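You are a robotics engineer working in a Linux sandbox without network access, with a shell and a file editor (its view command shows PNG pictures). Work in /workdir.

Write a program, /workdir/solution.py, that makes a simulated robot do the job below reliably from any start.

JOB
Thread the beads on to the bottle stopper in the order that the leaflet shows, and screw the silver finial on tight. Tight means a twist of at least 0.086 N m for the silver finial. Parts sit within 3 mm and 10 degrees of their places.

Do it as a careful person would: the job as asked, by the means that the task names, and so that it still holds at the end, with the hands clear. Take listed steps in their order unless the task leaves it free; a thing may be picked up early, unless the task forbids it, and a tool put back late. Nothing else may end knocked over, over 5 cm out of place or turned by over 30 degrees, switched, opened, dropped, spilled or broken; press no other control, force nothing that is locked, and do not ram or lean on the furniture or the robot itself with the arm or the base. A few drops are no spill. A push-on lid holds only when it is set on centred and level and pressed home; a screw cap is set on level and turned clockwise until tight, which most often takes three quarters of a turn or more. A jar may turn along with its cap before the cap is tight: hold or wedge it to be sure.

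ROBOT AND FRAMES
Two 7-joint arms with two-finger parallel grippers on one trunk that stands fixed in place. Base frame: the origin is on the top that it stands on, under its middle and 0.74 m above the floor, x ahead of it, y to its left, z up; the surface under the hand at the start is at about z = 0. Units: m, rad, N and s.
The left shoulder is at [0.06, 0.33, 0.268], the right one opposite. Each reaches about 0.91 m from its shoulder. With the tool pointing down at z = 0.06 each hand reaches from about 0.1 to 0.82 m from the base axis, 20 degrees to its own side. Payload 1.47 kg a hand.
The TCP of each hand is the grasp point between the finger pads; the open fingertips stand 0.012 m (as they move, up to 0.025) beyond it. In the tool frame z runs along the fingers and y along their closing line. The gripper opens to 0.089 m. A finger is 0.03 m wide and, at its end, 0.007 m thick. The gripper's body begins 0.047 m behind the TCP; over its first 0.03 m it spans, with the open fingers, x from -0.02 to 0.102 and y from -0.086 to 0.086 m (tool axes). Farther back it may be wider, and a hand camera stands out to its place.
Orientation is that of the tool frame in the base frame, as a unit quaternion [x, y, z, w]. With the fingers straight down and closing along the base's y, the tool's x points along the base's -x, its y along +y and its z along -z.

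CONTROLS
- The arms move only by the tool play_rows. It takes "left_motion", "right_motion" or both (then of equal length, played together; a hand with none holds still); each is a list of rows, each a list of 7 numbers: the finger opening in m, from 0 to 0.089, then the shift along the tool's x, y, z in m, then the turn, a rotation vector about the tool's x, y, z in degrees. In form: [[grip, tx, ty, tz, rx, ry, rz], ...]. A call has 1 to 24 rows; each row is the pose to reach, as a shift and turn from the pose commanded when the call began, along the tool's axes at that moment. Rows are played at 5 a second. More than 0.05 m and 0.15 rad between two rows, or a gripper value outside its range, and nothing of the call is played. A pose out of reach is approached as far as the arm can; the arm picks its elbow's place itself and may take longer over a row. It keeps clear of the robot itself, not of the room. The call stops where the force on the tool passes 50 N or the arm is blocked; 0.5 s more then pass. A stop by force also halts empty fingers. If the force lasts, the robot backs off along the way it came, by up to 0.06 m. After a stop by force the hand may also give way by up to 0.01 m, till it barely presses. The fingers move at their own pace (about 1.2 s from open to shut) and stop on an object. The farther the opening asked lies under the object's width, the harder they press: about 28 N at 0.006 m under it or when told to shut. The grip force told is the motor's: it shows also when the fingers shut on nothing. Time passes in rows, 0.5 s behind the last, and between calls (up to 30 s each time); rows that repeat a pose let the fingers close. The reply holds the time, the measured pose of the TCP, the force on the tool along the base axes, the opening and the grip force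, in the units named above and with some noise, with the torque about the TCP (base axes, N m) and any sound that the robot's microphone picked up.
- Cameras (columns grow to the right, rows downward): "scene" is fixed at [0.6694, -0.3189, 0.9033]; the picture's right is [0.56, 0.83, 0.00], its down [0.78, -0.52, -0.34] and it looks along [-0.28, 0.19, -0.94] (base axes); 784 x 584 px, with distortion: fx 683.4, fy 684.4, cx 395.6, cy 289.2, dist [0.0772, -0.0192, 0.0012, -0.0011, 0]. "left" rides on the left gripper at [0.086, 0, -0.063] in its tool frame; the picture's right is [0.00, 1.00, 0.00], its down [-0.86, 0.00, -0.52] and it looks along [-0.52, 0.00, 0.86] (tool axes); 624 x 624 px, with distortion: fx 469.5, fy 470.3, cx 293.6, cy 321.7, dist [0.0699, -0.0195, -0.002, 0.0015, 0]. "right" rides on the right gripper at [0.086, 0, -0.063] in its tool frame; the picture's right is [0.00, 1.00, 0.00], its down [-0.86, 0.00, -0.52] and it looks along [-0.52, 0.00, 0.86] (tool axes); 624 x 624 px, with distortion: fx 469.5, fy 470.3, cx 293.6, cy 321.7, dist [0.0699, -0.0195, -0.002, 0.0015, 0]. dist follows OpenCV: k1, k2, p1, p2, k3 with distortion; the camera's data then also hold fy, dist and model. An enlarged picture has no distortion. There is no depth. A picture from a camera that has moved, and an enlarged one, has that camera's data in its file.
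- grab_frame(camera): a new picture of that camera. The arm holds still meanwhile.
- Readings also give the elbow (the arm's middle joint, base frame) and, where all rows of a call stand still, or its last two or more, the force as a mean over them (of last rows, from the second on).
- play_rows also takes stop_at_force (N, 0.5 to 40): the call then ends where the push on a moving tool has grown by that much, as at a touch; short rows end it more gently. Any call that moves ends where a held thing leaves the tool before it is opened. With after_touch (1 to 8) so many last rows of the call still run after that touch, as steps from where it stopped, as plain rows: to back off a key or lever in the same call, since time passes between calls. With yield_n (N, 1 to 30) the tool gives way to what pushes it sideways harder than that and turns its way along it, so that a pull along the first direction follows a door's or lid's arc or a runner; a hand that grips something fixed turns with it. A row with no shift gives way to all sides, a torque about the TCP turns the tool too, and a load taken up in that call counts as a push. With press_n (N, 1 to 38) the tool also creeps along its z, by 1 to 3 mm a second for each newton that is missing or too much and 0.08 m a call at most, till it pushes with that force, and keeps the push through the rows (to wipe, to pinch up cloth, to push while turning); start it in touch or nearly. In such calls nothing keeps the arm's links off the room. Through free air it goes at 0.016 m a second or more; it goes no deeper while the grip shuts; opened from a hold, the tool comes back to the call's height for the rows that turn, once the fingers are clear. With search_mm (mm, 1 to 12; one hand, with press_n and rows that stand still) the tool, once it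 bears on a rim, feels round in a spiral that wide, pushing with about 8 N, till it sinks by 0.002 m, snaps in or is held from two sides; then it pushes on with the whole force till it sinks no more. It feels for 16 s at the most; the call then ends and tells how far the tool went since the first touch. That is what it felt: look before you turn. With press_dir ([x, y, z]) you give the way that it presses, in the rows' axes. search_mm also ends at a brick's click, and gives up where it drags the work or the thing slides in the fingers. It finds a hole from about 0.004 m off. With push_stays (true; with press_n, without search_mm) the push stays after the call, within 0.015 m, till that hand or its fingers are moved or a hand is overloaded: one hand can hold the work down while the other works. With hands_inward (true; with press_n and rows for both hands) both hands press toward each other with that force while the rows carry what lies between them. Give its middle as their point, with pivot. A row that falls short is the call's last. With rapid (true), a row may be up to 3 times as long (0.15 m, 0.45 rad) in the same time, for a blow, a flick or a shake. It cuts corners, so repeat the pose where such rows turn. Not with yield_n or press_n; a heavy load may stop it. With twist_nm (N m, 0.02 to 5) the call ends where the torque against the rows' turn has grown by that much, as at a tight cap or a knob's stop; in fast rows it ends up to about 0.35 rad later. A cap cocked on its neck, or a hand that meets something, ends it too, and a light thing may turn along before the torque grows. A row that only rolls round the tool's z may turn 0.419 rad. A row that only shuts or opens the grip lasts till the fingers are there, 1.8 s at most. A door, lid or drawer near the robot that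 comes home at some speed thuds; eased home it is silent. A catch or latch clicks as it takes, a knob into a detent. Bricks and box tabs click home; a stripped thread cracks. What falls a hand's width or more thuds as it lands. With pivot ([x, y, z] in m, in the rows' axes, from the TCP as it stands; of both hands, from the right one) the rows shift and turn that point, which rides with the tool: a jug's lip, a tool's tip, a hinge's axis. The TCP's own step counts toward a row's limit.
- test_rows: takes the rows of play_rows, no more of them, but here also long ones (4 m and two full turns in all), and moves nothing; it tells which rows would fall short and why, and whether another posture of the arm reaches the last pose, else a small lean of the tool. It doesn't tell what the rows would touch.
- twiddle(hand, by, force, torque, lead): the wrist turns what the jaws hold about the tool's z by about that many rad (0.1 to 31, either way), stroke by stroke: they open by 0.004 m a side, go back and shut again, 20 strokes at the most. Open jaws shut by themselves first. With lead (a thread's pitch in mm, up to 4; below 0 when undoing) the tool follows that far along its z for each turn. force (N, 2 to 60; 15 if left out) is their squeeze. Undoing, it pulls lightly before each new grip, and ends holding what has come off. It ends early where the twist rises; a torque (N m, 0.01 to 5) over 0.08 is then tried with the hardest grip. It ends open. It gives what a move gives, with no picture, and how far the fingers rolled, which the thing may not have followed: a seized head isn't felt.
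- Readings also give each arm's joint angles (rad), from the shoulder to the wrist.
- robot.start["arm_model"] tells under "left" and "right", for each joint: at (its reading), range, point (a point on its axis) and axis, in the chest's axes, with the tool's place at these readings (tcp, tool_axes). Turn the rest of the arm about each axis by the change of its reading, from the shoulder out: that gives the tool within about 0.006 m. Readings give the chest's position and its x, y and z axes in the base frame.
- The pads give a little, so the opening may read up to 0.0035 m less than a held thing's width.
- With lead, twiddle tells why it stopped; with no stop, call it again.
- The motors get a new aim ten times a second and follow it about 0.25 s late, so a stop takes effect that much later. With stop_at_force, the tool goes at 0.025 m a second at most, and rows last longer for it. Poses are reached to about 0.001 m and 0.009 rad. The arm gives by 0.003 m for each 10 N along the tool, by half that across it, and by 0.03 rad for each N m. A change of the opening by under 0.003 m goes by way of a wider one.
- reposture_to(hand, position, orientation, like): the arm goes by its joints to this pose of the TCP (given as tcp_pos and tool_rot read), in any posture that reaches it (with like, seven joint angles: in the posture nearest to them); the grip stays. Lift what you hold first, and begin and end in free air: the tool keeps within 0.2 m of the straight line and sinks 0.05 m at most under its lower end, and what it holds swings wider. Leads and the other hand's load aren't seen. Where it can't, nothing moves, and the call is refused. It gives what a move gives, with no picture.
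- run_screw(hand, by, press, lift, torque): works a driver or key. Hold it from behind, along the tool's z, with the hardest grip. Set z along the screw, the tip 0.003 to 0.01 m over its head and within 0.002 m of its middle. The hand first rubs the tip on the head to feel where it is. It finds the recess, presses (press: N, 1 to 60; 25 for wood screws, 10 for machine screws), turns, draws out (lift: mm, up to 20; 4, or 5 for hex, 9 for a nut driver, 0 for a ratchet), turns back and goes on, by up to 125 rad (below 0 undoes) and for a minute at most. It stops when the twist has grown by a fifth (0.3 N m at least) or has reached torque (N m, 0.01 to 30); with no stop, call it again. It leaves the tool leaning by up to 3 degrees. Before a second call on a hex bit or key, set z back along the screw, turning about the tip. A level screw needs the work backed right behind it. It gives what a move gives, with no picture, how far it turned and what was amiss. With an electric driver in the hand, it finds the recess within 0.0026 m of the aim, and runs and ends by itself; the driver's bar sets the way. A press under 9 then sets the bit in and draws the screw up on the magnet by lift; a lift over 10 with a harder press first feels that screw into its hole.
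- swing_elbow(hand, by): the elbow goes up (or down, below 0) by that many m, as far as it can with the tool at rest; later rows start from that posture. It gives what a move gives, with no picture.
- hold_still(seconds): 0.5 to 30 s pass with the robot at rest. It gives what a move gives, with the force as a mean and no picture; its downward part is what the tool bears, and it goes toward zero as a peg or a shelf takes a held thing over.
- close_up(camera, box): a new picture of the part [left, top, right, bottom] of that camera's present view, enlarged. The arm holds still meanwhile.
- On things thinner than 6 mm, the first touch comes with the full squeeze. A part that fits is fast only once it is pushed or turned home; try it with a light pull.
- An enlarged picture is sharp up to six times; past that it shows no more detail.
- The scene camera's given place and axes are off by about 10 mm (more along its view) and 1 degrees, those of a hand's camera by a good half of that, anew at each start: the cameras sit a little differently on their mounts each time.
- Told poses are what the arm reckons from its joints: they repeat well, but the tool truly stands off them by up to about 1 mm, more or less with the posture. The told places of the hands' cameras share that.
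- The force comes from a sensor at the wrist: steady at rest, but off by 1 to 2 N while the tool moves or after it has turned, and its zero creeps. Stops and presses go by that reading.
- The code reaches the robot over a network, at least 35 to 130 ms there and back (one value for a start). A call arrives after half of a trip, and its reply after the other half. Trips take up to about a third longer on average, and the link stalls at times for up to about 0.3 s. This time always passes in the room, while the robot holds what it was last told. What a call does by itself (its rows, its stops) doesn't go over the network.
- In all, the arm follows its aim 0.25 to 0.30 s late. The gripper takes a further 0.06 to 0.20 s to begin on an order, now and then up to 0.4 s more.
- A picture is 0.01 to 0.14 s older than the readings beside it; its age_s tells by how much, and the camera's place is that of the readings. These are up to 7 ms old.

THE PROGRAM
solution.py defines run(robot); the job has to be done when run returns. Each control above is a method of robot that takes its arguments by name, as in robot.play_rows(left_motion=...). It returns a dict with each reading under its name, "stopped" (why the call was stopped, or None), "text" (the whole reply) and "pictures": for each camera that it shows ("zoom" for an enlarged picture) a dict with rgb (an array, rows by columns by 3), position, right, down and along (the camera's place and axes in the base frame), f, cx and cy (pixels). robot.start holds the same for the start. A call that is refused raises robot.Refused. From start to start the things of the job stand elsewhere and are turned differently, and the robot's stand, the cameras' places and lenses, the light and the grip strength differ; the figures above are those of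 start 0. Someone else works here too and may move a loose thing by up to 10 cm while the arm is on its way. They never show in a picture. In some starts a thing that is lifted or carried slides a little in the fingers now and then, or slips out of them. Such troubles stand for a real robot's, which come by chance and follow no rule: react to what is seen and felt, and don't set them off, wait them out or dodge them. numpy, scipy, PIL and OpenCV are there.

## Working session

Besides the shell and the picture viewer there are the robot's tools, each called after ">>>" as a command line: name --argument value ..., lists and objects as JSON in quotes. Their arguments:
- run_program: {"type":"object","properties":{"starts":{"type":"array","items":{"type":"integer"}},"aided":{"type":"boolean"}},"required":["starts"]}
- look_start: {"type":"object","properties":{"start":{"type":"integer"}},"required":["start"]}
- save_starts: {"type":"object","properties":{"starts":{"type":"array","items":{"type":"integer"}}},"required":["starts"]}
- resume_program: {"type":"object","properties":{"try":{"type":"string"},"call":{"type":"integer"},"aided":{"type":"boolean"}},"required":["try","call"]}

Start 0 reads:
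clock: 0.0
left_tcp_pos: [0.3914, 0.0028, 0.3846]
left_tool_rot: [0.001, 1.0, 0.0, 0.0]
left_wrist_force: [0.0, 0.0, 0.0]
left_moment: [0.0, 0.0, 0.0]
left_finger_gap: 0.0887
left_gripper_force: 0.1
left_joint angles: [0.738, -0.024, 0.04, 1.62, 0.002, 1.546, -2.365]
left_elbow: [0.0918, 0.298, 0.5621]
right_tcp_pos: [0.2474, -0.3036, 0.3178]
right_tool_rot: [0.0, 1.0, 0.0, 0.0]
right_wrist_force: [0.0, 0.0, 0.0]
right_moment: [0.0, 0.0, 0.0]
right_finger_gap: 0.0887
right_gripper_force: 0.1
right_joint angles: [0.979, -1.18, -0.396, 2.503, -0.372, 1.775, -2.4]
right_elbow: [-0.0639, -0.551, 0.425]
chest position: [0.0001, 0.0001, 0.2679]
chest axes: [[1.0, -0.0002, 0.0], [0.0002, 1.0, 0.0], [0.0, 0.0, 1.0]]
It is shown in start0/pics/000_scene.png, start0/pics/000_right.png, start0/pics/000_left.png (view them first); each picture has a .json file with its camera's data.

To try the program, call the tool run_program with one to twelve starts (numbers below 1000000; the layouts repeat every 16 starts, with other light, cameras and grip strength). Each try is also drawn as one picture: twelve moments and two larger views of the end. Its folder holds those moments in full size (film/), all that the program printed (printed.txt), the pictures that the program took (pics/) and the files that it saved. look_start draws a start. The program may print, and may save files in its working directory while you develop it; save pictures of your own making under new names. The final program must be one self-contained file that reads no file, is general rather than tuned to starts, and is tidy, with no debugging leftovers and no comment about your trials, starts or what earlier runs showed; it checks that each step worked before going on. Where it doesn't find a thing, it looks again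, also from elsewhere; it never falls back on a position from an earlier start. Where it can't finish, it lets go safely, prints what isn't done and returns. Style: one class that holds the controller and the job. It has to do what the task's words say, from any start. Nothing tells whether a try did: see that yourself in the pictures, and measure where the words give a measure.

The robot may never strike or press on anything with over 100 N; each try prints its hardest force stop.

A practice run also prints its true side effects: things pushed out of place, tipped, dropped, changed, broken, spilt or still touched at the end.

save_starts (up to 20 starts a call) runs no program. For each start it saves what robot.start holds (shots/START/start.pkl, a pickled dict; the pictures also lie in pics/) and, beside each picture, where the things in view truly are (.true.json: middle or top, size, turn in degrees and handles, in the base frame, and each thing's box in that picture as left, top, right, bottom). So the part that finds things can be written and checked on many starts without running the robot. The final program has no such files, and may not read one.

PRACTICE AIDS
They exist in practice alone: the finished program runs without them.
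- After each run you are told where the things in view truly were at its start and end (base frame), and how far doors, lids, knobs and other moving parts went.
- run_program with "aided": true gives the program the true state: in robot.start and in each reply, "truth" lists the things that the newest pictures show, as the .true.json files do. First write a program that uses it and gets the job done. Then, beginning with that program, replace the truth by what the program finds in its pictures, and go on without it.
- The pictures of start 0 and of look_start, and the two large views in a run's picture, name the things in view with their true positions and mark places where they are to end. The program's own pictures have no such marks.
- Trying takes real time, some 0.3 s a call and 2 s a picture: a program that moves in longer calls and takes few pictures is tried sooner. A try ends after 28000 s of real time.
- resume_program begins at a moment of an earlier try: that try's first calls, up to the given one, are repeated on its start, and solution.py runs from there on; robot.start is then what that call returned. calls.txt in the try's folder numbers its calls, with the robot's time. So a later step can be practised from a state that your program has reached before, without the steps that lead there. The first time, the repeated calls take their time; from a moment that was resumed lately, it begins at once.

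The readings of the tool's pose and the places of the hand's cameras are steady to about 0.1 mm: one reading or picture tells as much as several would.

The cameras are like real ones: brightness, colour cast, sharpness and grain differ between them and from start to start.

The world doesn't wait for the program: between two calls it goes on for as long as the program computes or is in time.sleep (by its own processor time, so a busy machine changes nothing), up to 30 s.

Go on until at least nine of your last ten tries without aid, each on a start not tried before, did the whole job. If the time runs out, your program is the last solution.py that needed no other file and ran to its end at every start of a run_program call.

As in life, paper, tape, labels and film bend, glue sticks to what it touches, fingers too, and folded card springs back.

```bash
cd /workdir; ls -laR . | head -50; cat start0/pics/*.json; nproc; python3 -V; pip list 2>/dev/null | head -50
```

```text
.:
total 16
drwxr-xr-x  4 agent agent 4096 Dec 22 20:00 .
drwxr-xr-x 22 root  root  4096 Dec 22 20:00 ..
drwxr-xr-x  2 agent agent 4096 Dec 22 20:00 pics
drwxr-xr-x  3 agent agent 4096 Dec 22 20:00 start0

./pics:
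total 8
drwxr-xr-x 2 agent agent 4096 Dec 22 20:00 .
drwxr-xr-x 4 agent agent 4096 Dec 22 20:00 ..

./start0:
total 12
drwxr-xr-x 3 agent agent 4096 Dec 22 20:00 .
drwxr-xr-x 4 agent agent 4096 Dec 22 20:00 ..
drwxr-xr-x 2 agent agent 4096 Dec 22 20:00 pics

./start0/pics:
total 1352
drwxr-xr-x 2 agent agent   4096 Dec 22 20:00 .
drwxr-xr-x 3 agent agent   4096 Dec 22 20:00 ..
-rw-r--r-- 1 agent agent    269 Jan  1  1970 000_left.json
-rw-r--r-- 1 agent agent 378420 Jan  1  1970 000_left.png
-rw-r--r-- 1 agent agent    275 Jan  1  1970 000_right.json
-rw-r--r-- 1 agent agent 397072 Jan  1  1970 000_right.png
-rw-r--r-- 1 agent agent    276 Jan  1  1970 000_scene.json
-rw-r--r-- 1 agent agent 585187 Jan  1  1970 000_scene.png
{"position": [0.3052, 0.002, 0.4479], "right": [0.0008, 1.0, -0.0], "down": [0.857, -0.0008, 0.5155], "along": [0.5155, -0.0005, -0.857], "f": 469.5, "cx": 293.6, "cy": 321.7, "fy": 470.3, "dist": [0.0699, -0.0195, -0.002, 0.0015, 0], "model": "radial", "age_s": 0.038}{"position": [0.1605, -0.3044, 0.3815], "right": [-0.0001, 1.0, -0.0004], "down": [0.8573, 0.0003, 0.5149], "along": [0.515, -0.0003, -0.8573], "f": 469.5, "cx": 293.6, "cy": 321.7, "fy": 470.3, "dist": [0.0699, -0.0195, -0.002, 0.0015, 0], "model": "radial", "age_s": 0.022}{"position": [0.6694, -0.3189, 0.9033], "right": [0.5554, 0.8316, 0.0], "down": [0.7825, -0.5226, -0.3386], "along": [-0.2816, 0.1881, -0.9409], "f": 683.4, "cx": 395.6, "cy": 289.2, "fy": 684.4, "dist": [0.0772, -0.0192, 0.0012, -0.0011, 0], "model": "radial", "age_s": 0.08}2
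Python 3.13.15
```

View /workdir/start0/pics/000_scene.png

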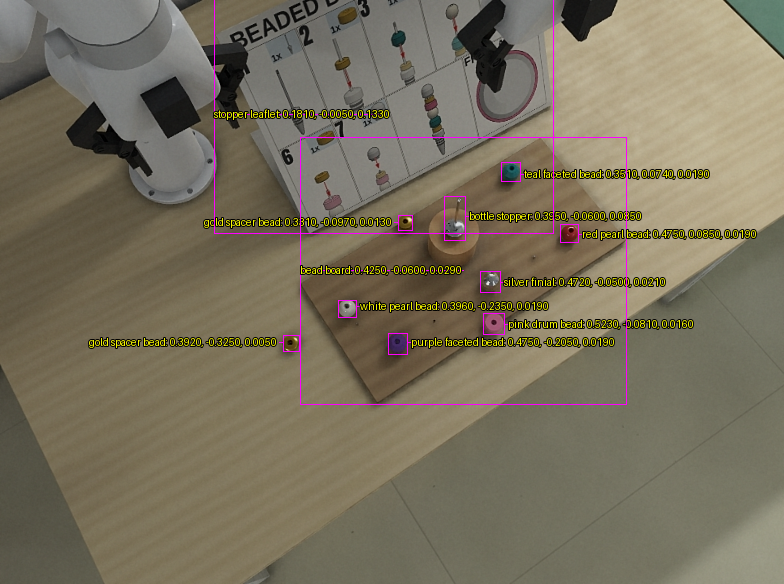

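View /workdir/start0/pics/000_right.png

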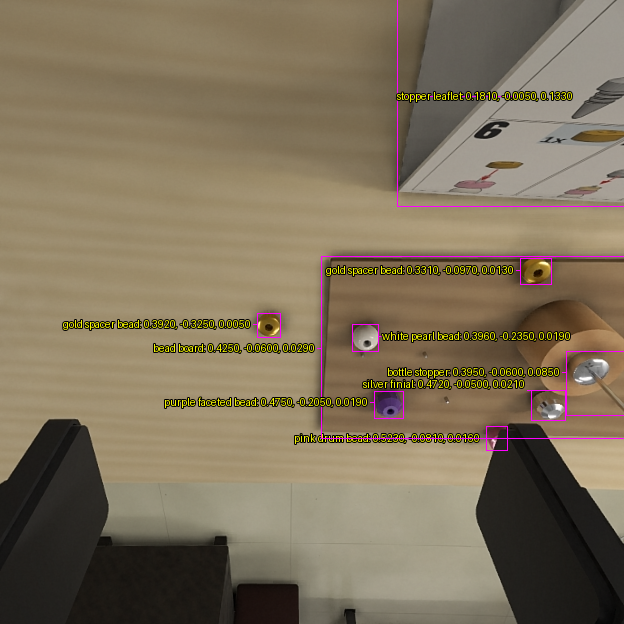

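View /workdir/start0/pics/000_left.png

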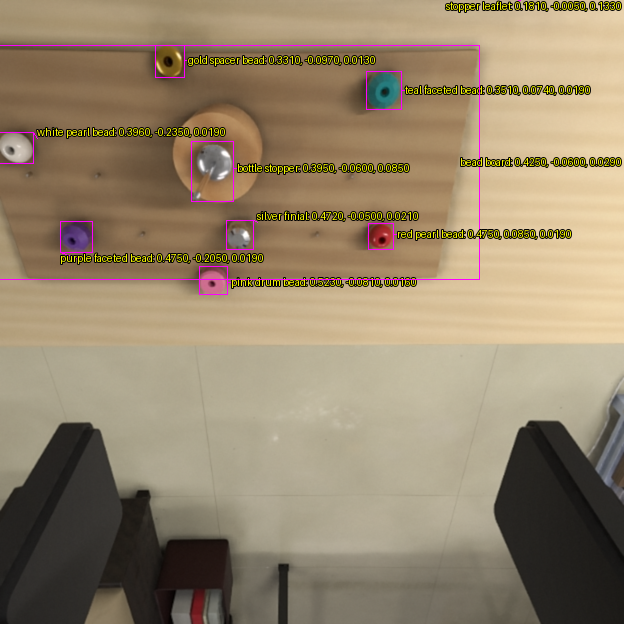

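>>> save_starts --starts '[0,1,2,3,4,5,6,7,8,9,10,11,12,13,14,15]'

```text
shots/0: start.pkl, pics/000_scene.true.json, pics/000_right.true.json, pics/000_left.true.json
shots/1: start.pkl, pics/000_scene.true.json, pics/000_right.true.json, pics/000_left.true.json
shots/2: start.pkl, pics/000_scene.true.json, pics/000_right.true.json, pics/000_left.true.json
shots/3: start.pkl, pics/000_scene.true.json, pics/000_right.true.json, pics/000_left.true.json
shots/4: start.pkl, pics/000_scene.true.json, pics/000_right.true.json, pics/000_left.true.json
shots/5: start.pkl, pics/000_scene.true.json, pics/000_right.true.json, pics/000_left.true.json
shots/6: start.pkl, pics/000_scene.true.json, pics/000_right.true.json, pics/000_left.true.json
shots/7: start.pkl, pics/000_scene.true.json, pics/000_right.true.json, pics/000_left.true.json
shots/8: start.pkl, pics/000_scene.true.json, pics/000_right.true.json, pics/000_left.true.json
shots/9: start.pkl, pics/000_scene.true.json, pics/000_right.true.json, pics/000_left.true.json
shots/10: start.pkl, pics/000_scene.true.json, pics/000_right.true.json, pics/000_left.true.json
shots/11: start.pkl, pics/000_scene.true.json, pics/000_right.true.json, pics/000_left.true.json
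shots/12: start.pkl, pics/000_scene.true.json, pics/000_right.true.json, pics/000_left.true.json
shots/13: start.pkl, pics/000_scene.true.json, pics/000_right.true.json, pics/000_left.true.json
shots/14: start.pkl, pics/000_scene.true.json, pics/000_right.true.json, pics/000_left.true.json
shots/15: start.pkl, pics/000_scene.true.json, pics/000_right.true.json, pics/000_left.true.json
```

```bash
cd /workdir; ls -R shots | head -40; ls pics | head; python3 -c "
import numpy, scipy, PIL, cv2; print(numpy.__version__, scipy.__version__, PIL.__version__, cv2.__version__)"; python3 -c "import matplotlib" ; python3 -c "import torch"; python3 -c "import sklearn"; free -g
```

```text
shots:
0
1
10
11
12
13
14
15
2
3
4
5
6
7
8
9

shots/0:
pics
start.pkl

shots/0/pics:
000_left.json
000_left.png
000_left.true.json
000_right.json
000_right.png
000_right.true.json
000_scene.json
000_scene.png
000_scene.true.json

shots/1:
pics
start.pkl

shots/1/pics:
000_left.json
000_left.png
2.3.5 1.16.1 12.3.0 4.12.0
               total        used        free      shared  buff/cache   available
Mem:               3           0           3           0           0           3
Swap:              0           0           0Traceback (most recent call last):
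  File "<string>", line 1, in <module>
    import matplotlib
ModuleNotFoundError: No module named 'matplotlib'
Traceback (most recent call last):
  File "<string>", line 1, in <module>
    import torch
ModuleNotFoundError: No module named 'torch'
Traceback (most recent call last):
  File "<string>", line 1, in <module>
    import sklearn
ModuleNotFoundError: No module named 'sklearn'
```

```bash
cd /workdir; cat shots/0/pics/000_scene.true.json; echo; python3 -c "
import pickle
d=pickle.load(open('shots/0/start.pkl','rb'))
for k,v in d.items():
    if k=='pictures':
        for c,p in v.items(): print(c,{a:(b if a!='rgb' else b.shape) for a,b in p.items()})
    else: print(k,':',v)
"
python3 -c "
from PIL import Image
for g in range(4):
    im=Image.new('RGB',(784*2,584*2))
    for i in range(4):
        im.paste(Image.open(f'shots/{g*4+i}/pics/000_scene.png'),((i%2)*784,(i//2)*584))
    im.save(f'pics/m{g}.png')
"
```

```text
{"time_s": 0.0, "things": [{"name": "gold spacer bead", "centre": [0.392, -0.325, 0.005], "size": [0.021, 0.021, 0.01], "yaw": 166.0, "tilt": 0, "foot_top_z": [0.0, 0.01], "box": [283, 335, 299, 351]}, {"name": "teal faceted bead", "centre": [0.351, 0.074, 0.019], "size": [0.026, 0.026, 0.022], "yaw": -80.0, "tilt": 0, "foot_top_z": [0.008, 0.03], "box": [501, 162, 520, 181]}, {"name": "white pearl bead", "centre": [0.396, -0.235, 0.019], "size": [0.023, 0.023, 0.021], "yaw": 55.0, "tilt": 0, "foot_top_z": [0.008, 0.029], "box": [338, 300, 356, 317]}, {"name": "pink drum bead", "centre": [0.523, -0.081, 0.016], "size": [0.027, 0.027, 0.015], "yaw": -9.0, "tilt": 0, "foot_top_z": [0.008, 0.023], "box": [483, 313, 504, 334]}, {"name": "gold spacer bead", "centre": [0.331, -0.097, 0.013], "size": [0.021, 0.021, 0.01], "yaw": 28.0, "tilt": 0, "foot_top_z":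 [0.008, 0.018], "box": [398, 215, 412, 230]}, {"name": "silver finial", "centre": [0.472, -0.05, 0.021], "size": [0.025, 0.025, 0.026], "yaw": 58.0, "tilt": 0, "foot_top_z": [0.008, 0.035], "box": [480, 271, 500, 292]}, {"name": "bottle stopper", "centre": [0.395, -0.06, 0.085], "size": [0.027, 0.027, 0.146], "yaw": 90.0, "tilt": 0, "foot_top_z": [0.012, 0.158], "box": [444, 196, 465, 240]}, {"name": "stopper leaflet", "centre": [0.181, -0.005, 0.133], "size": [0.42, 0.193, 0.265], "yaw": 87.0, "tilt": 0, "foot_top_z": [0.0, 0.265], "box": [214, -9, 553, 233]}, {"name": "bead board", "centre": [0.425, -0.06, 0.029], "size": [0.42, 0.2, 0.058], "yaw": 90.0, "tilt": 0, "foot_top_z": [0.0, 0.058], "box": [300, 137, 626, 404]}, {"name": "red pearl bead", "centre": [0.475, 0.085, 0.019], "size": [0.023, 0.023, 0.021], "yaw": 90.0, "tilt": 0, "foot_top_z": [0.008, 0.029], "box": [560, 224, 578, 242]}, {"name": "purple faceted bead", "centre": [0.475, -0.205, 0.019], "size": [0.026, 0.026, 0.022], "yaw": 90.0, "tilt": 0, "foot_top_z": [0.008, 0.03], "box": [388, 333, 407, 354]}]}
stopped : None
text : clock: 0.0
left_tcp_pos: [0.3914, 0.0028, 0.3846]
left_tool_rot: [0.001, 1.0, 0.0, 0.0]
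left_wrist_force: [0.0, 0.0, 0.0]
left_moment: [0.0, 0.0, 0.0]
left_finger_gap: 0.0887
left_gripper_force: 0.1
left_joint angles: [0.738, -0.024, 0.04, 1.62, 0.002, 1.546, -2.365]
left_elbow: [0.0918, 0.298, 0.5621]
right_tcp_pos: [0.2474, -0.3036, 0.3178]
right_tool_rot: [0.0, 1.0, 0.0, 0.0]
right_wrist_force: [0.0, 0.0, 0.0]
right_moment: [0.0, 0.0, 0.0]
right_finger_gap: 0.0887
right_gripper_force: 0.1
right_joint angles: [0.979, -1.18, -0.396, 2.503, -0.372, 1.775, -2.4]
right_elbow: [-0.0639, -0.551, 0.425]
chest position: [0.0001, 0.0001, 0.2679]
chest axes: [[1.0, -0.0002, 0.0], [0.0002, 1.0, 0.0], [0.0, 0.0, 1.0]]
clock : 0.0
left_tcp_pos : [0.3914, 0.0028, 0.3846]
left_tool_rot : [0.001, 1.0, 0.0, 0.0]
left_wrist_force : [0.0, 0.0, 0.0]
left_moment : [0.0, 0.0, 0.0]
left_finger_gap : 0.0887
left_gripper_force : 0.1
left_joint angles : [0.738, -0.024, 0.04, 1.62, 0.002, 1.546, -2.365]
left_elbow : [0.0918, 0.298, 0.5621]
right_tcp_pos : [0.2474, -0.3036, 0.3178]
right_tool_rot : [0.0, 1.0, 0.0, 0.0]
right_wrist_force : [0.0, 0.0, 0.0]
right_moment : [0.0, 0.0, 0.0]
right_finger_gap : 0.0887
right_gripper_force : 0.1
right_joint angles : [0.979, -1.18, -0.396, 2.503, -0.372, 1.775, -2.4]
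right_elbow : [-0.0639, -0.551, 0.425]
chest position : [0.0001, 0.0001, 0.2679]
chest axes : [[1.0, -0.0002, 0.0], [0.0002, 1.0, 0.0], [0.0, 0.0, 1.0]]
scene {'position': array([ 0.6694, -0.3189,  0.9033]), 'right': array([0.5554, 0.8316, 0.    ]), 'down': array([ 0.7825, -0.5226, -0.3386]), 'along': array([-0.2816,  0.1881, -0.9409]), 'f': 683.4, 'cx': 395.6, 'cy': 289.2, 'fy': 684.4, 'dist': array([ 0.0772, -0.0192,  0.0012, -0.0011,  0.    ]), 'model': 'radial', 'age_s': 0.08, 'rgb': (584, 784, 3)}
right {'position': array([ 0.1605, -0.3044,  0.3815]), 'right': array([-1.e-04,  1.e+00, -4.e-04]), 'down': array([8.573e-01, 3.000e-04, 5.149e-01]), 'along': array([ 5.150e-01, -3.000e-04, -8.573e-01]), 'f': 469.5, 'cx': 293.6, 'cy': 321.7, 'fy': 470.3, 'dist': array([ 0.0699, -0.0195, -0.002 ,  0.0015,  0.    ]), 'model': 'radial', 'age_s': 0.022, 'rgb': (624, 624, 3)}
left {'position': array([0.3052, 0.002 , 0.4479]), 'right': array([ 8.e-04,  1.e+00, -0.e+00]), 'down': array([ 8.570e-01, -8.000e-04,  5.155e-01]), 'along': array([ 5.155e-01, -5.000e-04, -8.570e-01]), 'f': 469.5, 'cx': 293.6, 'cy': 321.7, 'fy': 470.3, 'dist': array([ 0.0699, -0.0195, -0.002 ,  0.0015,  0.    ]), 'model': 'radial', 'age_s': 0.038, 'rgb': (624, 624, 3)}
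arm_model : {'left': {'at': [0.73827, -0.02409, 0.04014, 1.61897, 0.00122, 1.54671, -2.36405], 'range': [[-3.05433, 3.05433], [-2.02458, 2.05949], [-3.05433, 3.05433], [-0.05236, 3.15905], [-3.05433, 3.05433], [-1.65806, 3.10669], [-3.05433, 3.05433]], 'point': [[0.06, 0.33, 0.0], [0.06, 0.33, 0.0], [0.0548, 0.3347, 0.293], [0.0922, 0.2979, 0.2942], [0.3372, 0.0561, 0.3634], [0.3372, 0.0561, 0.3634], [0.3913, 0.0027, 0.2664]], 'axis': [[0.0, 0.0, -1.0], [0.6731, 0.7396, 0.0], [0.0178, -0.0162, -0.9997], [0.7022, 0.712, 0.001], [-0.7118, 0.702, 0.0241], [0.7022, 0.712, -0.0003], [0.0003, 0.0002, 1.0]], 'slides': [False, False, False, False, False, False, False], 'tcp': [0.3913, 0.0027, 0.1166], 'tool_axes': [[-1.0, 0.0009, 0.0003], [0.0009, 1.0, -0.0002], [-0.0003, -0.0002, -1.0]]}, 'right': {'at': [0.97861, -1.17932, -0.39602, 2.50263, -0.37263, 1.77517, -2.40018], 'range': [[-3.05433, 3.05433], [-2.02458, 2.05949], [-3.05433, 3.05433], [-0.05236, 3.15905], [-3.05433, 3.05433], [-1.65806, 3.10669], [-3.05433, 3.05433]], 'point': [[0.06, -0.33, 0.0], [0.06, -0.33, 0.0], [-0.0912, -0.5547, 0.1118], [-0.064, -0.5507, 0.1566], [0.1916, -0.3548, 0.2966], [0.1916, -0.3548, 0.2966], [0.2476, -0.3035, 0.1995]], 'axis': [[0.0, 0.0, 1.0], [-0.8297, 0.5582, 0.0], [-0.5159, -0.767, 0.3816], [-0.6834, 0.6371, 0.3565], [0.7222, 0.6615, 0.2023], [-0.6754, 0.7374, 0.0], [-0.0005, -0.0005, -1.0]], 'slides': [False, False, False, False, False, False, False], 'tcp': [0.2475, -0.3036, 0.0497], 'tool_axes': [[-1.0, -0.0001, 0.0005], [-0.0001, 1.0, -0.0005], [-0.0005, -0.0005, -1.0]]}}
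```

View /workdir/pics/m0.png

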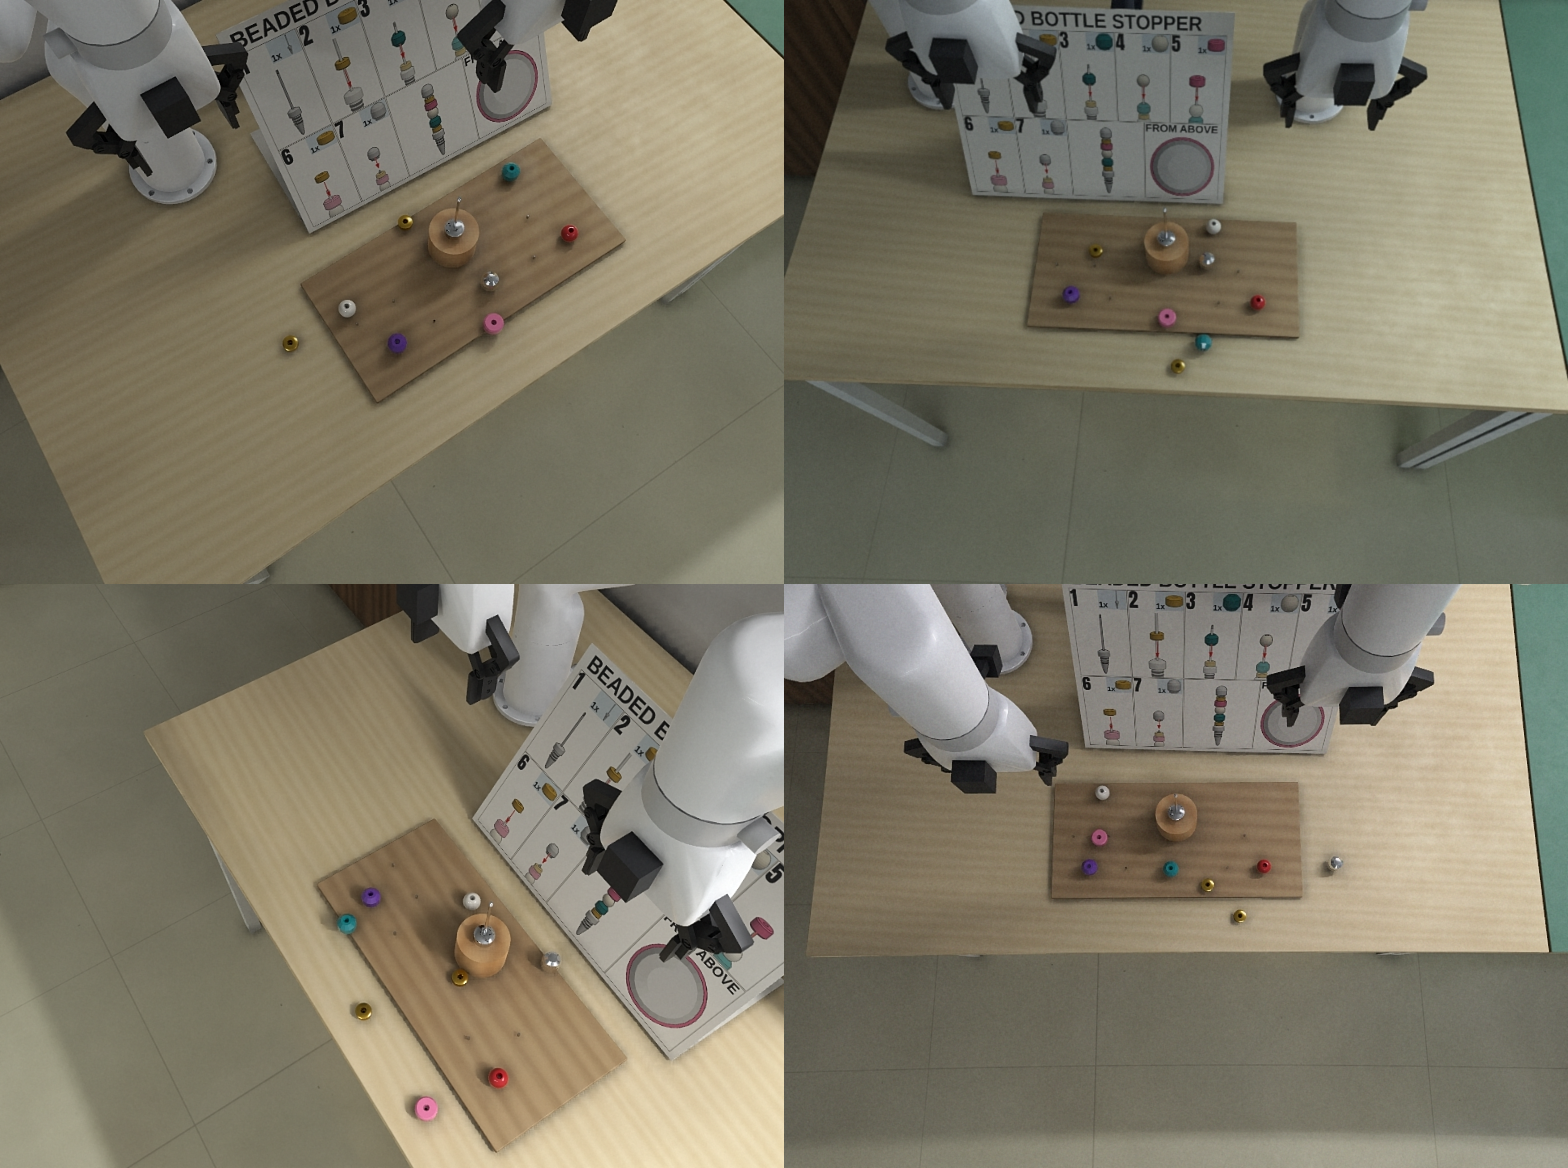

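View /workdir/pics/m1.png

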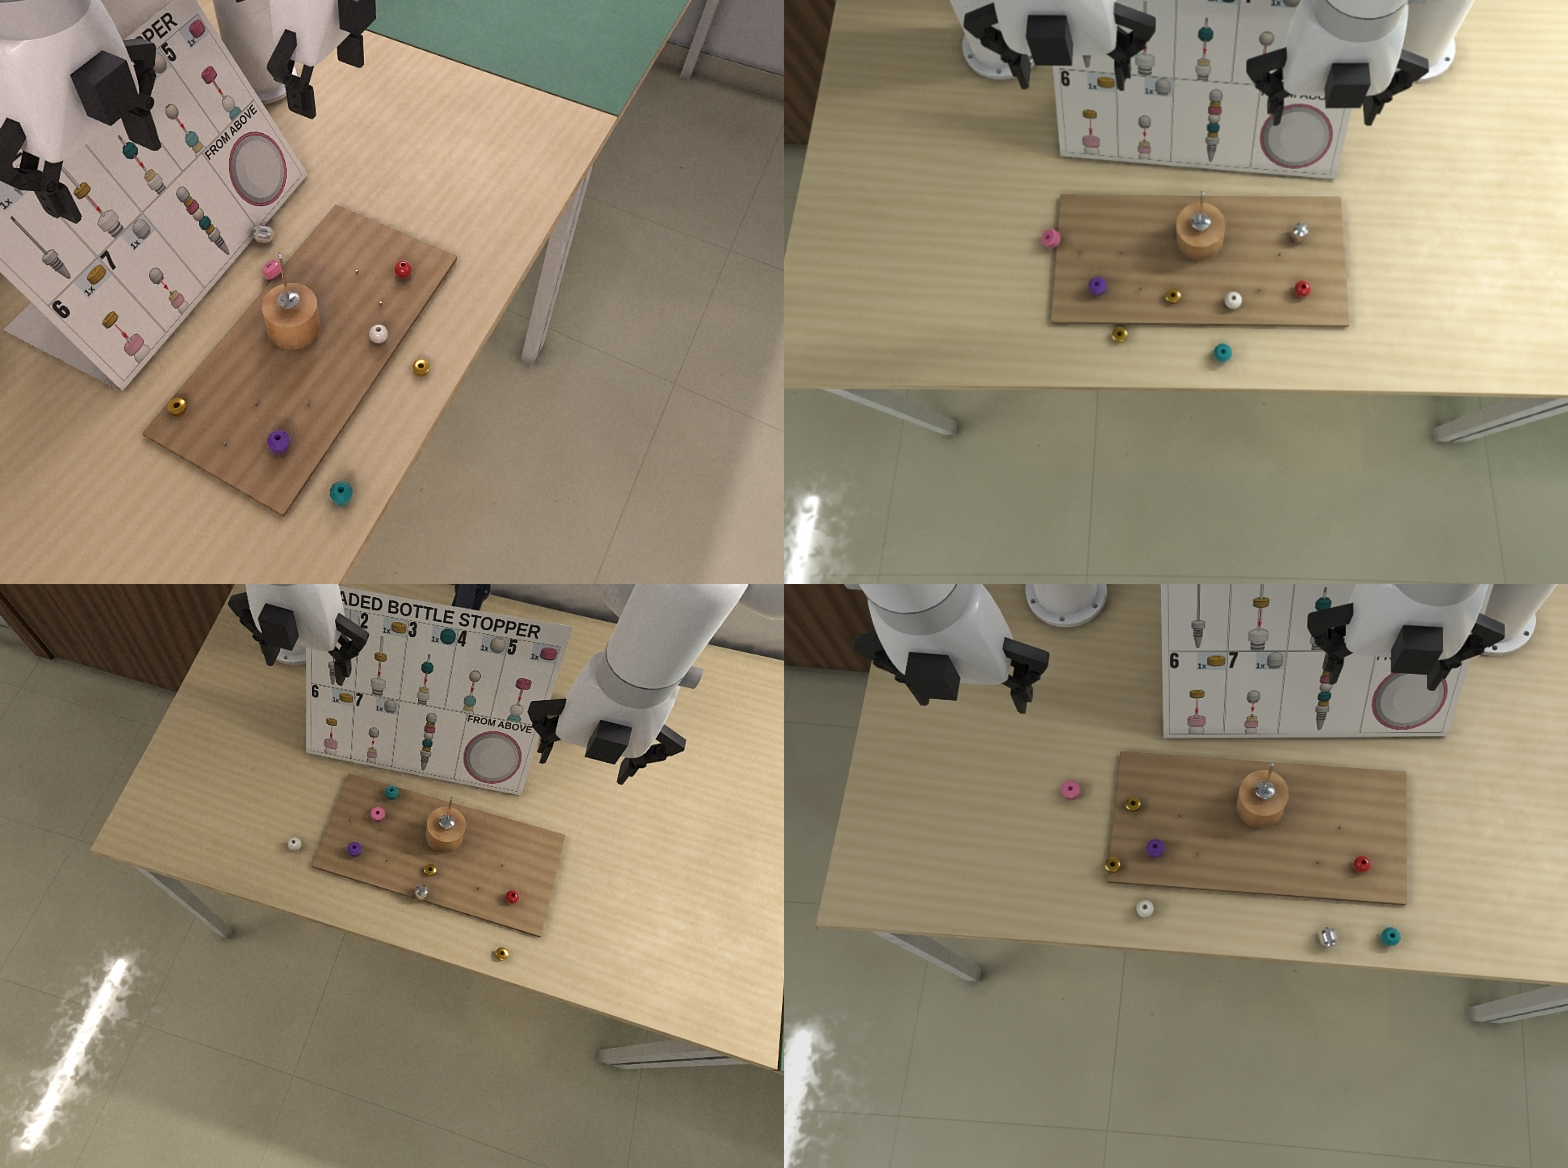

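View /workdir/pics/m2.png

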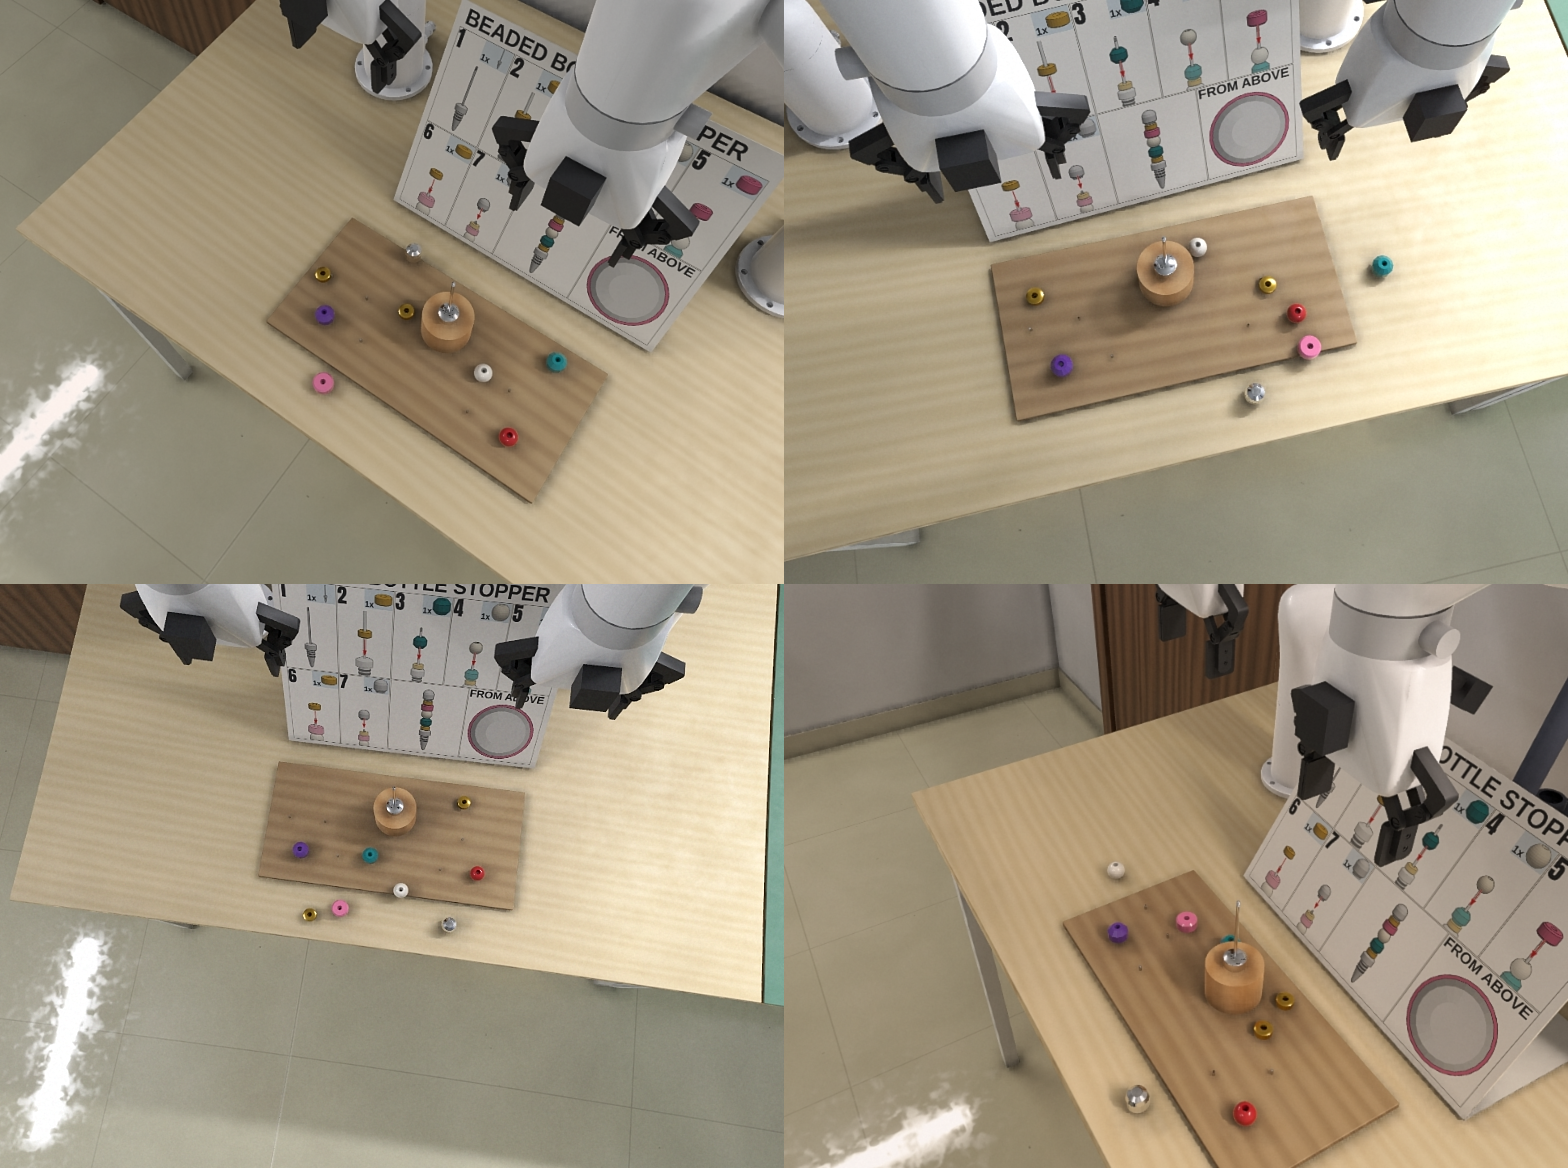

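View /workdir/pics/m3.png

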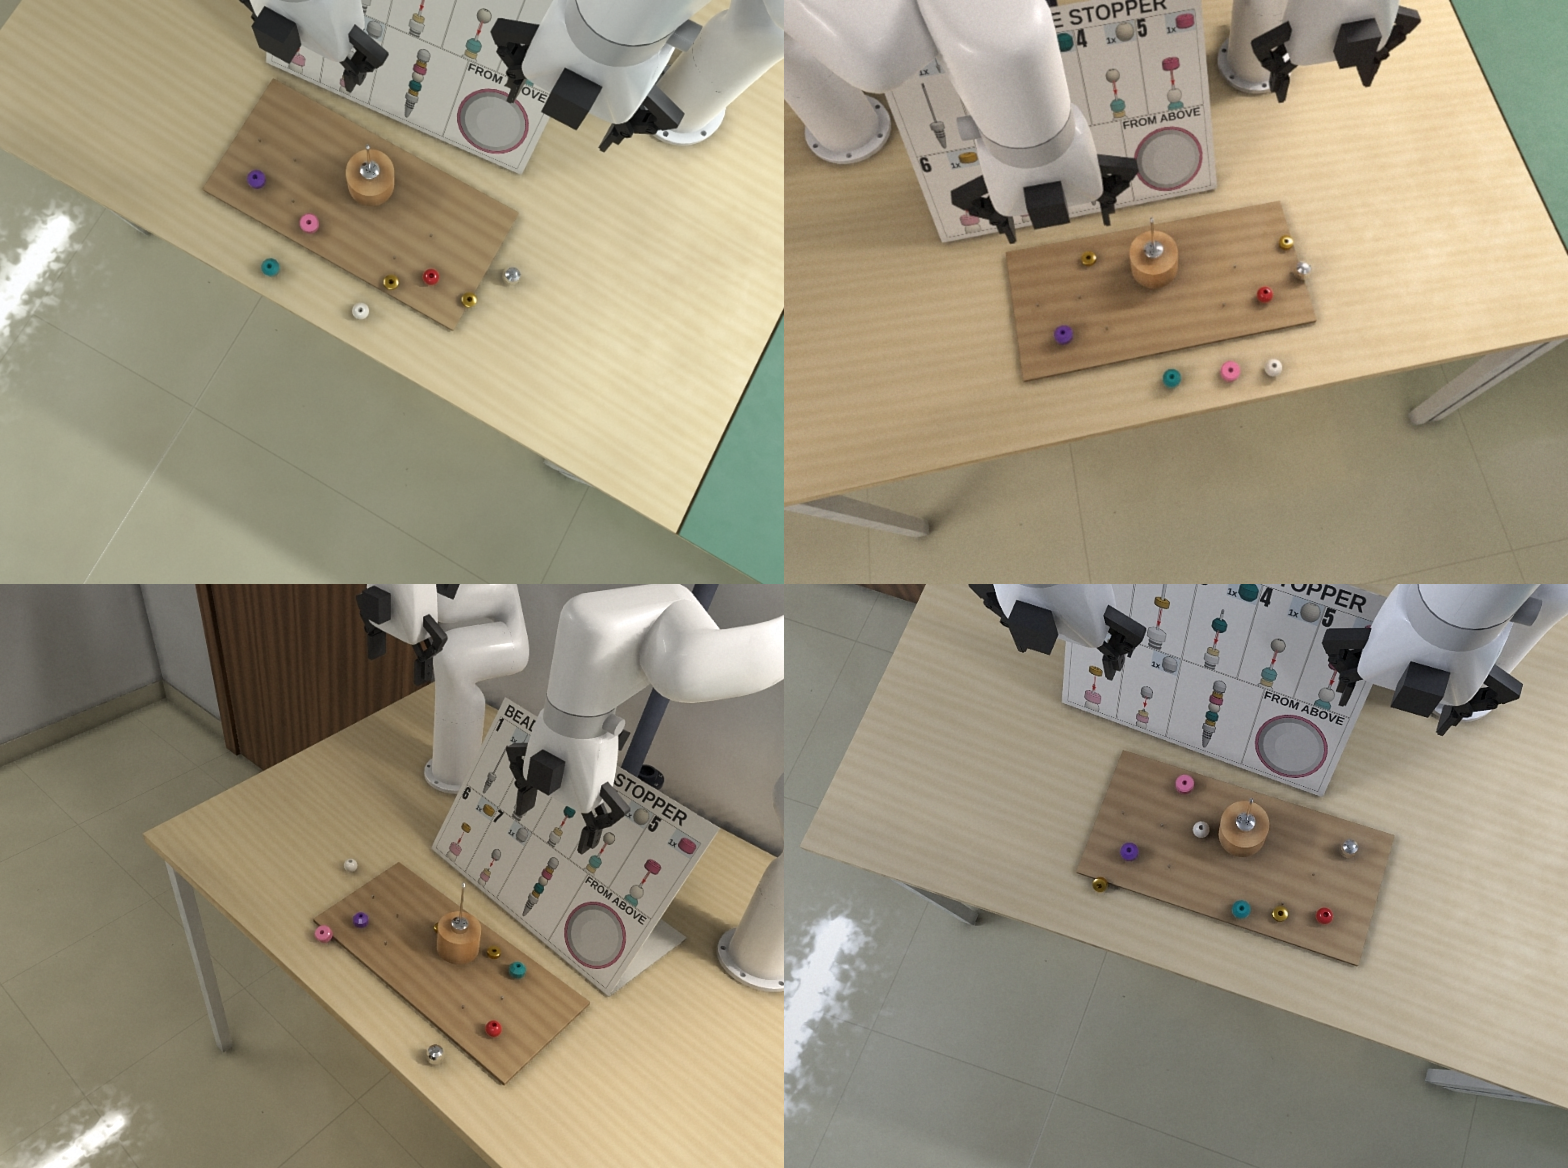

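```bash
cd /workdir; python3 -c "
import json,pickle
import numpy as np
for s in range(16):
    th={}
    for c in ['scene','left','right']:
        for t in json.load(open(f'shots/{s}/pics/000_{c}.true.json'))['things']:
            th[(t['name'],tuple(t['centre']))]=t
    d=pickle.load(open(f'shots/{s}/start.pkl','rb'))
    print(s,'L',d['left_tcp_pos'],'R',d['right_tcp_pos'],'cam',d['pictures']['scene']['position'], d['chest position'])
    print('   ', '; '.join(f\"{k[0].split()[0]}{'' if 'bead ' not in k[0] else 'B'} {k[1][0]:.3f},{k[1][1]:.3f},{k[1][2]:.3f}\"+(f\" y{t['yaw']:.0f}\" if k[0] in('stopper leaflet','bead board') else '')+(' TILT' if t['tilt'] else '') for k,t in sorted(th.items())))
"
```

```text
0 L [0.3914, 0.0028, 0.3846] R [0.2474, -0.3036, 0.3178] cam [ 0.6694 -0.3189  0.9033] [0.0001, 0.0001, 0.2679]
    beadB 0.425,-0.060,0.029 y90; bottle 0.395,-0.060,0.085; gold 0.331,-0.097,0.013; gold 0.392,-0.325,0.005; pink 0.523,-0.081,0.016; purple 0.475,-0.205,0.019; red 0.475,0.085,0.019; silver 0.472,-0.050,0.021; stopper 0.181,-0.005,0.133 y87; teal 0.351,0.074,0.019; white 0.396,-0.235,0.019
1 L [0.3632, 0.2874, 0.3347] R [0.3777, -0.1021, 0.3652] cam [0.8684 0.1318 0.9671] [-0.0001, -0.0, 0.268]
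    beadB 0.425,0.090,0.029 y90; bottle 0.395,0.090,0.085; gold 0.395,-0.025,0.013; gold 0.579,0.116,0.005; pink 0.506,0.096,0.016; purple 0.475,-0.055,0.019; red 0.475,0.235,0.019; silver 0.408,0.155,0.021; stopper 0.198,-0.032,0.133 y90; teal 0.543,0.153,0.013 TILT; white 0.345,0.163,0.019
2 L [0.3704, 0.1284, 0.3646] R [0.3522, -0.1711, 0.382] cam [0.6957 0.2694 0.9324] [-0.0, -0.0001, 0.2679]
    beadB 0.425,-0.010,0.029 y90; bottle 0.395,-0.010,0.085; gold 0.439,0.005,0.013; gold 0.566,-0.027,0.005; pink 0.566,0.116,0.008; purple 0.475,-0.155,0.019; red 0.475,0.135,0.019; silver 0.329,0.053,0.021; stopper 0.184,0.020,0.133 y90; teal 0.523,-0.139,0.019; white 0.363,-0.075,0.019
3 L [0.3502, 0.1754, 0.3321] R [0.4128, -0.2094, 0.3093] cam [ 0.6645 -0.0032  0.9756] [0.0001, 0.0001, 0.2682]
    beadB 0.425,-0.010,0.029 y90; bottle 0.395,-0.010,0.085; gold 0.505,0.041,0.013; gold 0.556,0.094,0.005; pink 0.424,-0.140,0.016; purple 0.475,-0.155,0.019; red 0.475,0.135,0.019; silver 0.469,0.255,0.013; stopper 0.171,0.045,0.133 y88; teal 0.479,-0.020,0.019; white 0.346,-0.136,0.019
4 L [0.3838, 0.0768, 0.303] R [0.3418, -0.1911, 0.3749] cam [ 0.7869 -0.4851  0.8364] [-0.0001, 0.0002, 0.268]
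    beadB 0.425,-0.060,0.029 y90; bottle 0.395,-0.060,0.085; gold 0.342,-0.225,0.013; gold 0.566,-0.031,0.005; pink 0.318,0.001,0.013 TILT; purple 0.475,-0.205,0.019; red 0.475,0.085,0.019; silver 0.271,0.048,0.013 TILT; stopper 0.164,-0.030,0.133 y91; teal 0.568,-0.219,0.011; white 0.499,-0.021,0.019
5 L [0.375, 0.1135, 0.3131] R [0.3644, -0.1448, 0.3573] cam [ 0.7955 -0.0298  0.9326] [-0.0001, -0.0002, 0.2679]
    beadB 0.425,-0.010,0.029 y90; bottle 0.395,-0.010,0.085; gold 0.486,-0.048,0.013; gold 0.541,-0.122,0.005; pink 0.400,-0.228,0.012 TILT; purple 0.475,-0.155,0.019; red 0.475,0.135,0.019; silver 0.389,0.134,0.021; stopper 0.181,-0.007,0.133 y85; teal 0.568,0.022,0.011; white 0.493,0.037,0.019
6 L [0.394, 0.2429, 0.3415] R [0.3683, -0.1319, 0.3538] cam [0.8293 0.1331 0.9381] [-0.0002, -0.0001, 0.2681]
    beadB 0.425,0.090,0.029 y90; bottle 0.395,0.090,0.085; gold 0.469,0.085,0.013; gold 0.574,0.243,0.005; pink 0.395,-0.038,0.016; purple 0.475,-0.055,0.019; red 0.475,0.235,0.019; silver 0.515,0.083,0.021; stopper 0.193,-0.013,0.133 y95; teal 0.346,-0.027,0.019; white 0.495,-0.164,0.011
7 L [0.3851, 0.0715, 0.3706] R [0.4336, -0.3295, 0.3562] cam [ 0.7852 -0.0952  1.0169] [-0.0, 0.0001, 0.2679]
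    beadB 0.425,-0.010,0.029 y90; bottle 0.395,-0.010,0.085; gold 0.409,-0.193,0.013; gold 0.502,-0.213,0.013; pink 0.393,-0.286,0.008; purple 0.475,-0.155,0.019; red 0.475,0.135,0.019; silver 0.580,0.092,0.012 TILT; stopper 0.185,0.043,0.133 y95; teal 0.574,0.176,0.011 TILT; white 0.560,-0.162,0.011
8 L [0.3825, 0.0838, 0.3789] R [0.3419, -0.1923, 0.3732] cam [0.7248 0.1395 0.9046] [0.0002, -0.0, 0.2681]
    beadB 0.425,-0.010,0.029 y90; bottle 0.395,-0.010,0.085; gold 0.406,-0.068,0.013; gold 0.426,-0.196,0.013; pink 0.550,-0.102,0.008; purple 0.475,-0.155,0.019; red 0.475,0.135,0.019; silver 0.328,-0.109,0.021; stopper 0.169,0.022,0.133 y90; teal 0.355,0.136,0.019; white 0.422,0.065,0.019
9 L [0.3924, 0.2452, 0.3041] R [0.3801, -0.0938, 0.3552] cam [ 0.6813 -0.0076  0.927 ] [-0.0, -0.0, 0.268]
    beadB 0.425,0.040,0.029 y90; bottle 0.395,0.040,0.085; gold 0.381,-0.122,0.013; gold 0.431,0.161,0.013; pink 0.519,0.189,0.016; purple 0.475,-0.105,0.019; red 0.475,0.185,0.019; silver 0.557,0.112,0.013; stopper 0.187,0.038,0.133 y93; teal 0.439,0.306,0.011; white 0.365,0.087,0.019
10 L [0.352, 0.172, 0.394] R [0.3421, -0.19, 0.3818] cam [0.6685 0.0399 0.9847] [0.0002, 0.0001, 0.268]
    beadB 0.425,-0.010,0.029 y90; bottle 0.395,-0.010,0.085; gold 0.358,0.100,0.013; gold 0.576,-0.126,0.005; pink 0.560,-0.078,0.008; purple 0.475,-0.155,0.019; red 0.475,0.135,0.019; silver 0.563,0.100,0.013; stopper 0.187,0.000,0.133 y91; teal 0.469,-0.041,0.019; white 0.519,0.016,0.019
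11 L [0.3757, 0.112, 0.3485] R [0.3424, -0.19, 0.3576] cam [0.7405 0.4674 0.7248] [0.0001, -0.0001, 0.2682]
    beadB 0.425,-0.010,0.029 y90; bottle 0.395,-0.010,0.085; gold 0.353,0.036,0.013; gold 0.398,0.057,0.013; pink 0.389,-0.130,0.016; purple 0.475,-0.155,0.019; red 0.475,0.135,0.019; silver 0.560,0.062,0.013; stopper 0.179,0.036,0.133 y89; teal 0.364,-0.065,0.019; white 0.421,-0.271,0.011
12 L [0.3467, 0.182, 0.3819] R [0.3844, -0.0739, 0.3101] cam [0.6639 0.1663 0.9887] [0.0, 0.0001, 0.268]
    beadB 0.425,-0.010,0.029 y90; bottle 0.395,-0.010,0.085; gold 0.476,0.198,0.013; gold 0.509,0.089,0.013; pink 0.493,-0.056,0.016; purple 0.475,-0.155,0.019; red 0.475,0.135,0.019; silver 0.415,0.234,0.013; stopper 0.194,-0.042,0.133 y95; teal 0.576,-0.072,0.011; white 0.566,0.072,0.011
13 L [0.359, 0.2922, 0.3335] R [0.4625, -0.0167, 0.3241] cam [0.8309 0.0133 0.9812] [0.0001, -0.0002, 0.2679]
    beadB 0.425,0.090,0.029 y90; bottle 0.395,0.090,0.085; gold 0.364,-0.002,0.013; gold 0.399,0.288,0.013; pink 0.572,0.161,0.008; purple 0.475,-0.055,0.019; red 0.475,0.235,0.019; silver 0.450,0.298,0.021; stopper 0.190,0.000,0.133 y91; teal 0.566,0.079,0.011; white 0.580,0.220,0.011
14 L [0.3755, 0.111, 0.3436] R [0.3138, -0.2343, 0.3958] cam [1.0118 0.4929 0.9795] [-0.0001, -0.0001, 0.268]
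    beadB 0.425,-0.010,0.029 y90; bottle 0.395,-0.010,0.085; gold 0.363,0.039,0.013; gold 0.388,-0.055,0.013; pink 0.535,-0.179,0.012 TILT; purple 0.475,-0.155,0.019; red 0.475,0.135,0.019; silver 0.564,0.104,0.013; stopper 0.179,0.011,0.133 y85; teal 0.367,0.090,0.019; white 0.396,-0.270,0.011
15 L [0.339, 0.1967, 0.3767] R [0.3676, -0.1345, 0.3429] cam [0.7129 0.0927 0.9863] [0.0001, 0.0001, 0.268]
    beadB 0.425,0.090,0.029 y90; bottle 0.395,0.090,0.085; gold 0.491,0.176,0.013; gold 0.532,-0.080,0.009 TILT; pink 0.351,-0.013,0.016; purple 0.475,-0.055,0.019; red 0.475,0.235,0.019; silver 0.370,0.241,0.021; stopper 0.195,-0.020,0.133 y87; teal 0.504,0.122,0.019; white 0.410,0.032,0.019
```

>>> save_starts --starts '[16,17,18,19,20,21,22,23,24,25,26,27,28,29,30,31]'

```text
shots/16: start.pkl, pics/000_scene.true.json, pics/000_right.true.json, pics/000_left.true.json
shots/17: start.pkl, pics/000_scene.true.json, pics/000_right.true.json, pics/000_left.true.json
shots/18: start.pkl, pics/000_scene.true.json, pics/000_right.true.json, pics/000_left.true.json
shots/19: start.pkl, pics/000_scene.true.json, pics/000_right.true.json, pics/000_left.true.json
shots/20: start.pkl, pics/000_scene.true.json, pics/000_right.true.json, pics/000_left.true.json
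shots/21: start.pkl, pics/000_scene.true.json, pics/000_right.true.json, pics/000_left.true.json
shots/22: start.pkl, pics/000_scene.true.json, pics/000_right.true.json, pics/000_left.true.json
shots/23: start.pkl, pics/000_scene.true.json, pics/000_right.true.json, pics/000_left.true.json
shots/24: start.pkl, pics/000_scene.true.json, pics/000_right.true.json, pics/000_left.true.json
shots/25: start.pkl, pics/000_scene.true.json, pics/000_right.true.json, pics/000_left.true.json
shots/26: start.pkl, pics/000_scene.true.json, pics/000_right.true.json, pics/000_left.true.json
shots/27: start.pkl, pics/000_scene.true.json, pics/000_right.true.json, pics/000_left.true.json
shots/28: start.pkl, pics/000_scene.true.json, pics/000_right.true.json, pics/000_left.true.json
shots/29: start.pkl, pics/000_scene.true.json, pics/000_right.true.json, pics/000_left.true.json
shots/30: start.pkl, pics/000_scene.true.json, pics/000_right.true.json, pics/000_left.true.json
shots/31: start.pkl, pics/000_scene.true.json, pics/000_right.true.json, pics/000_left.true.json
```

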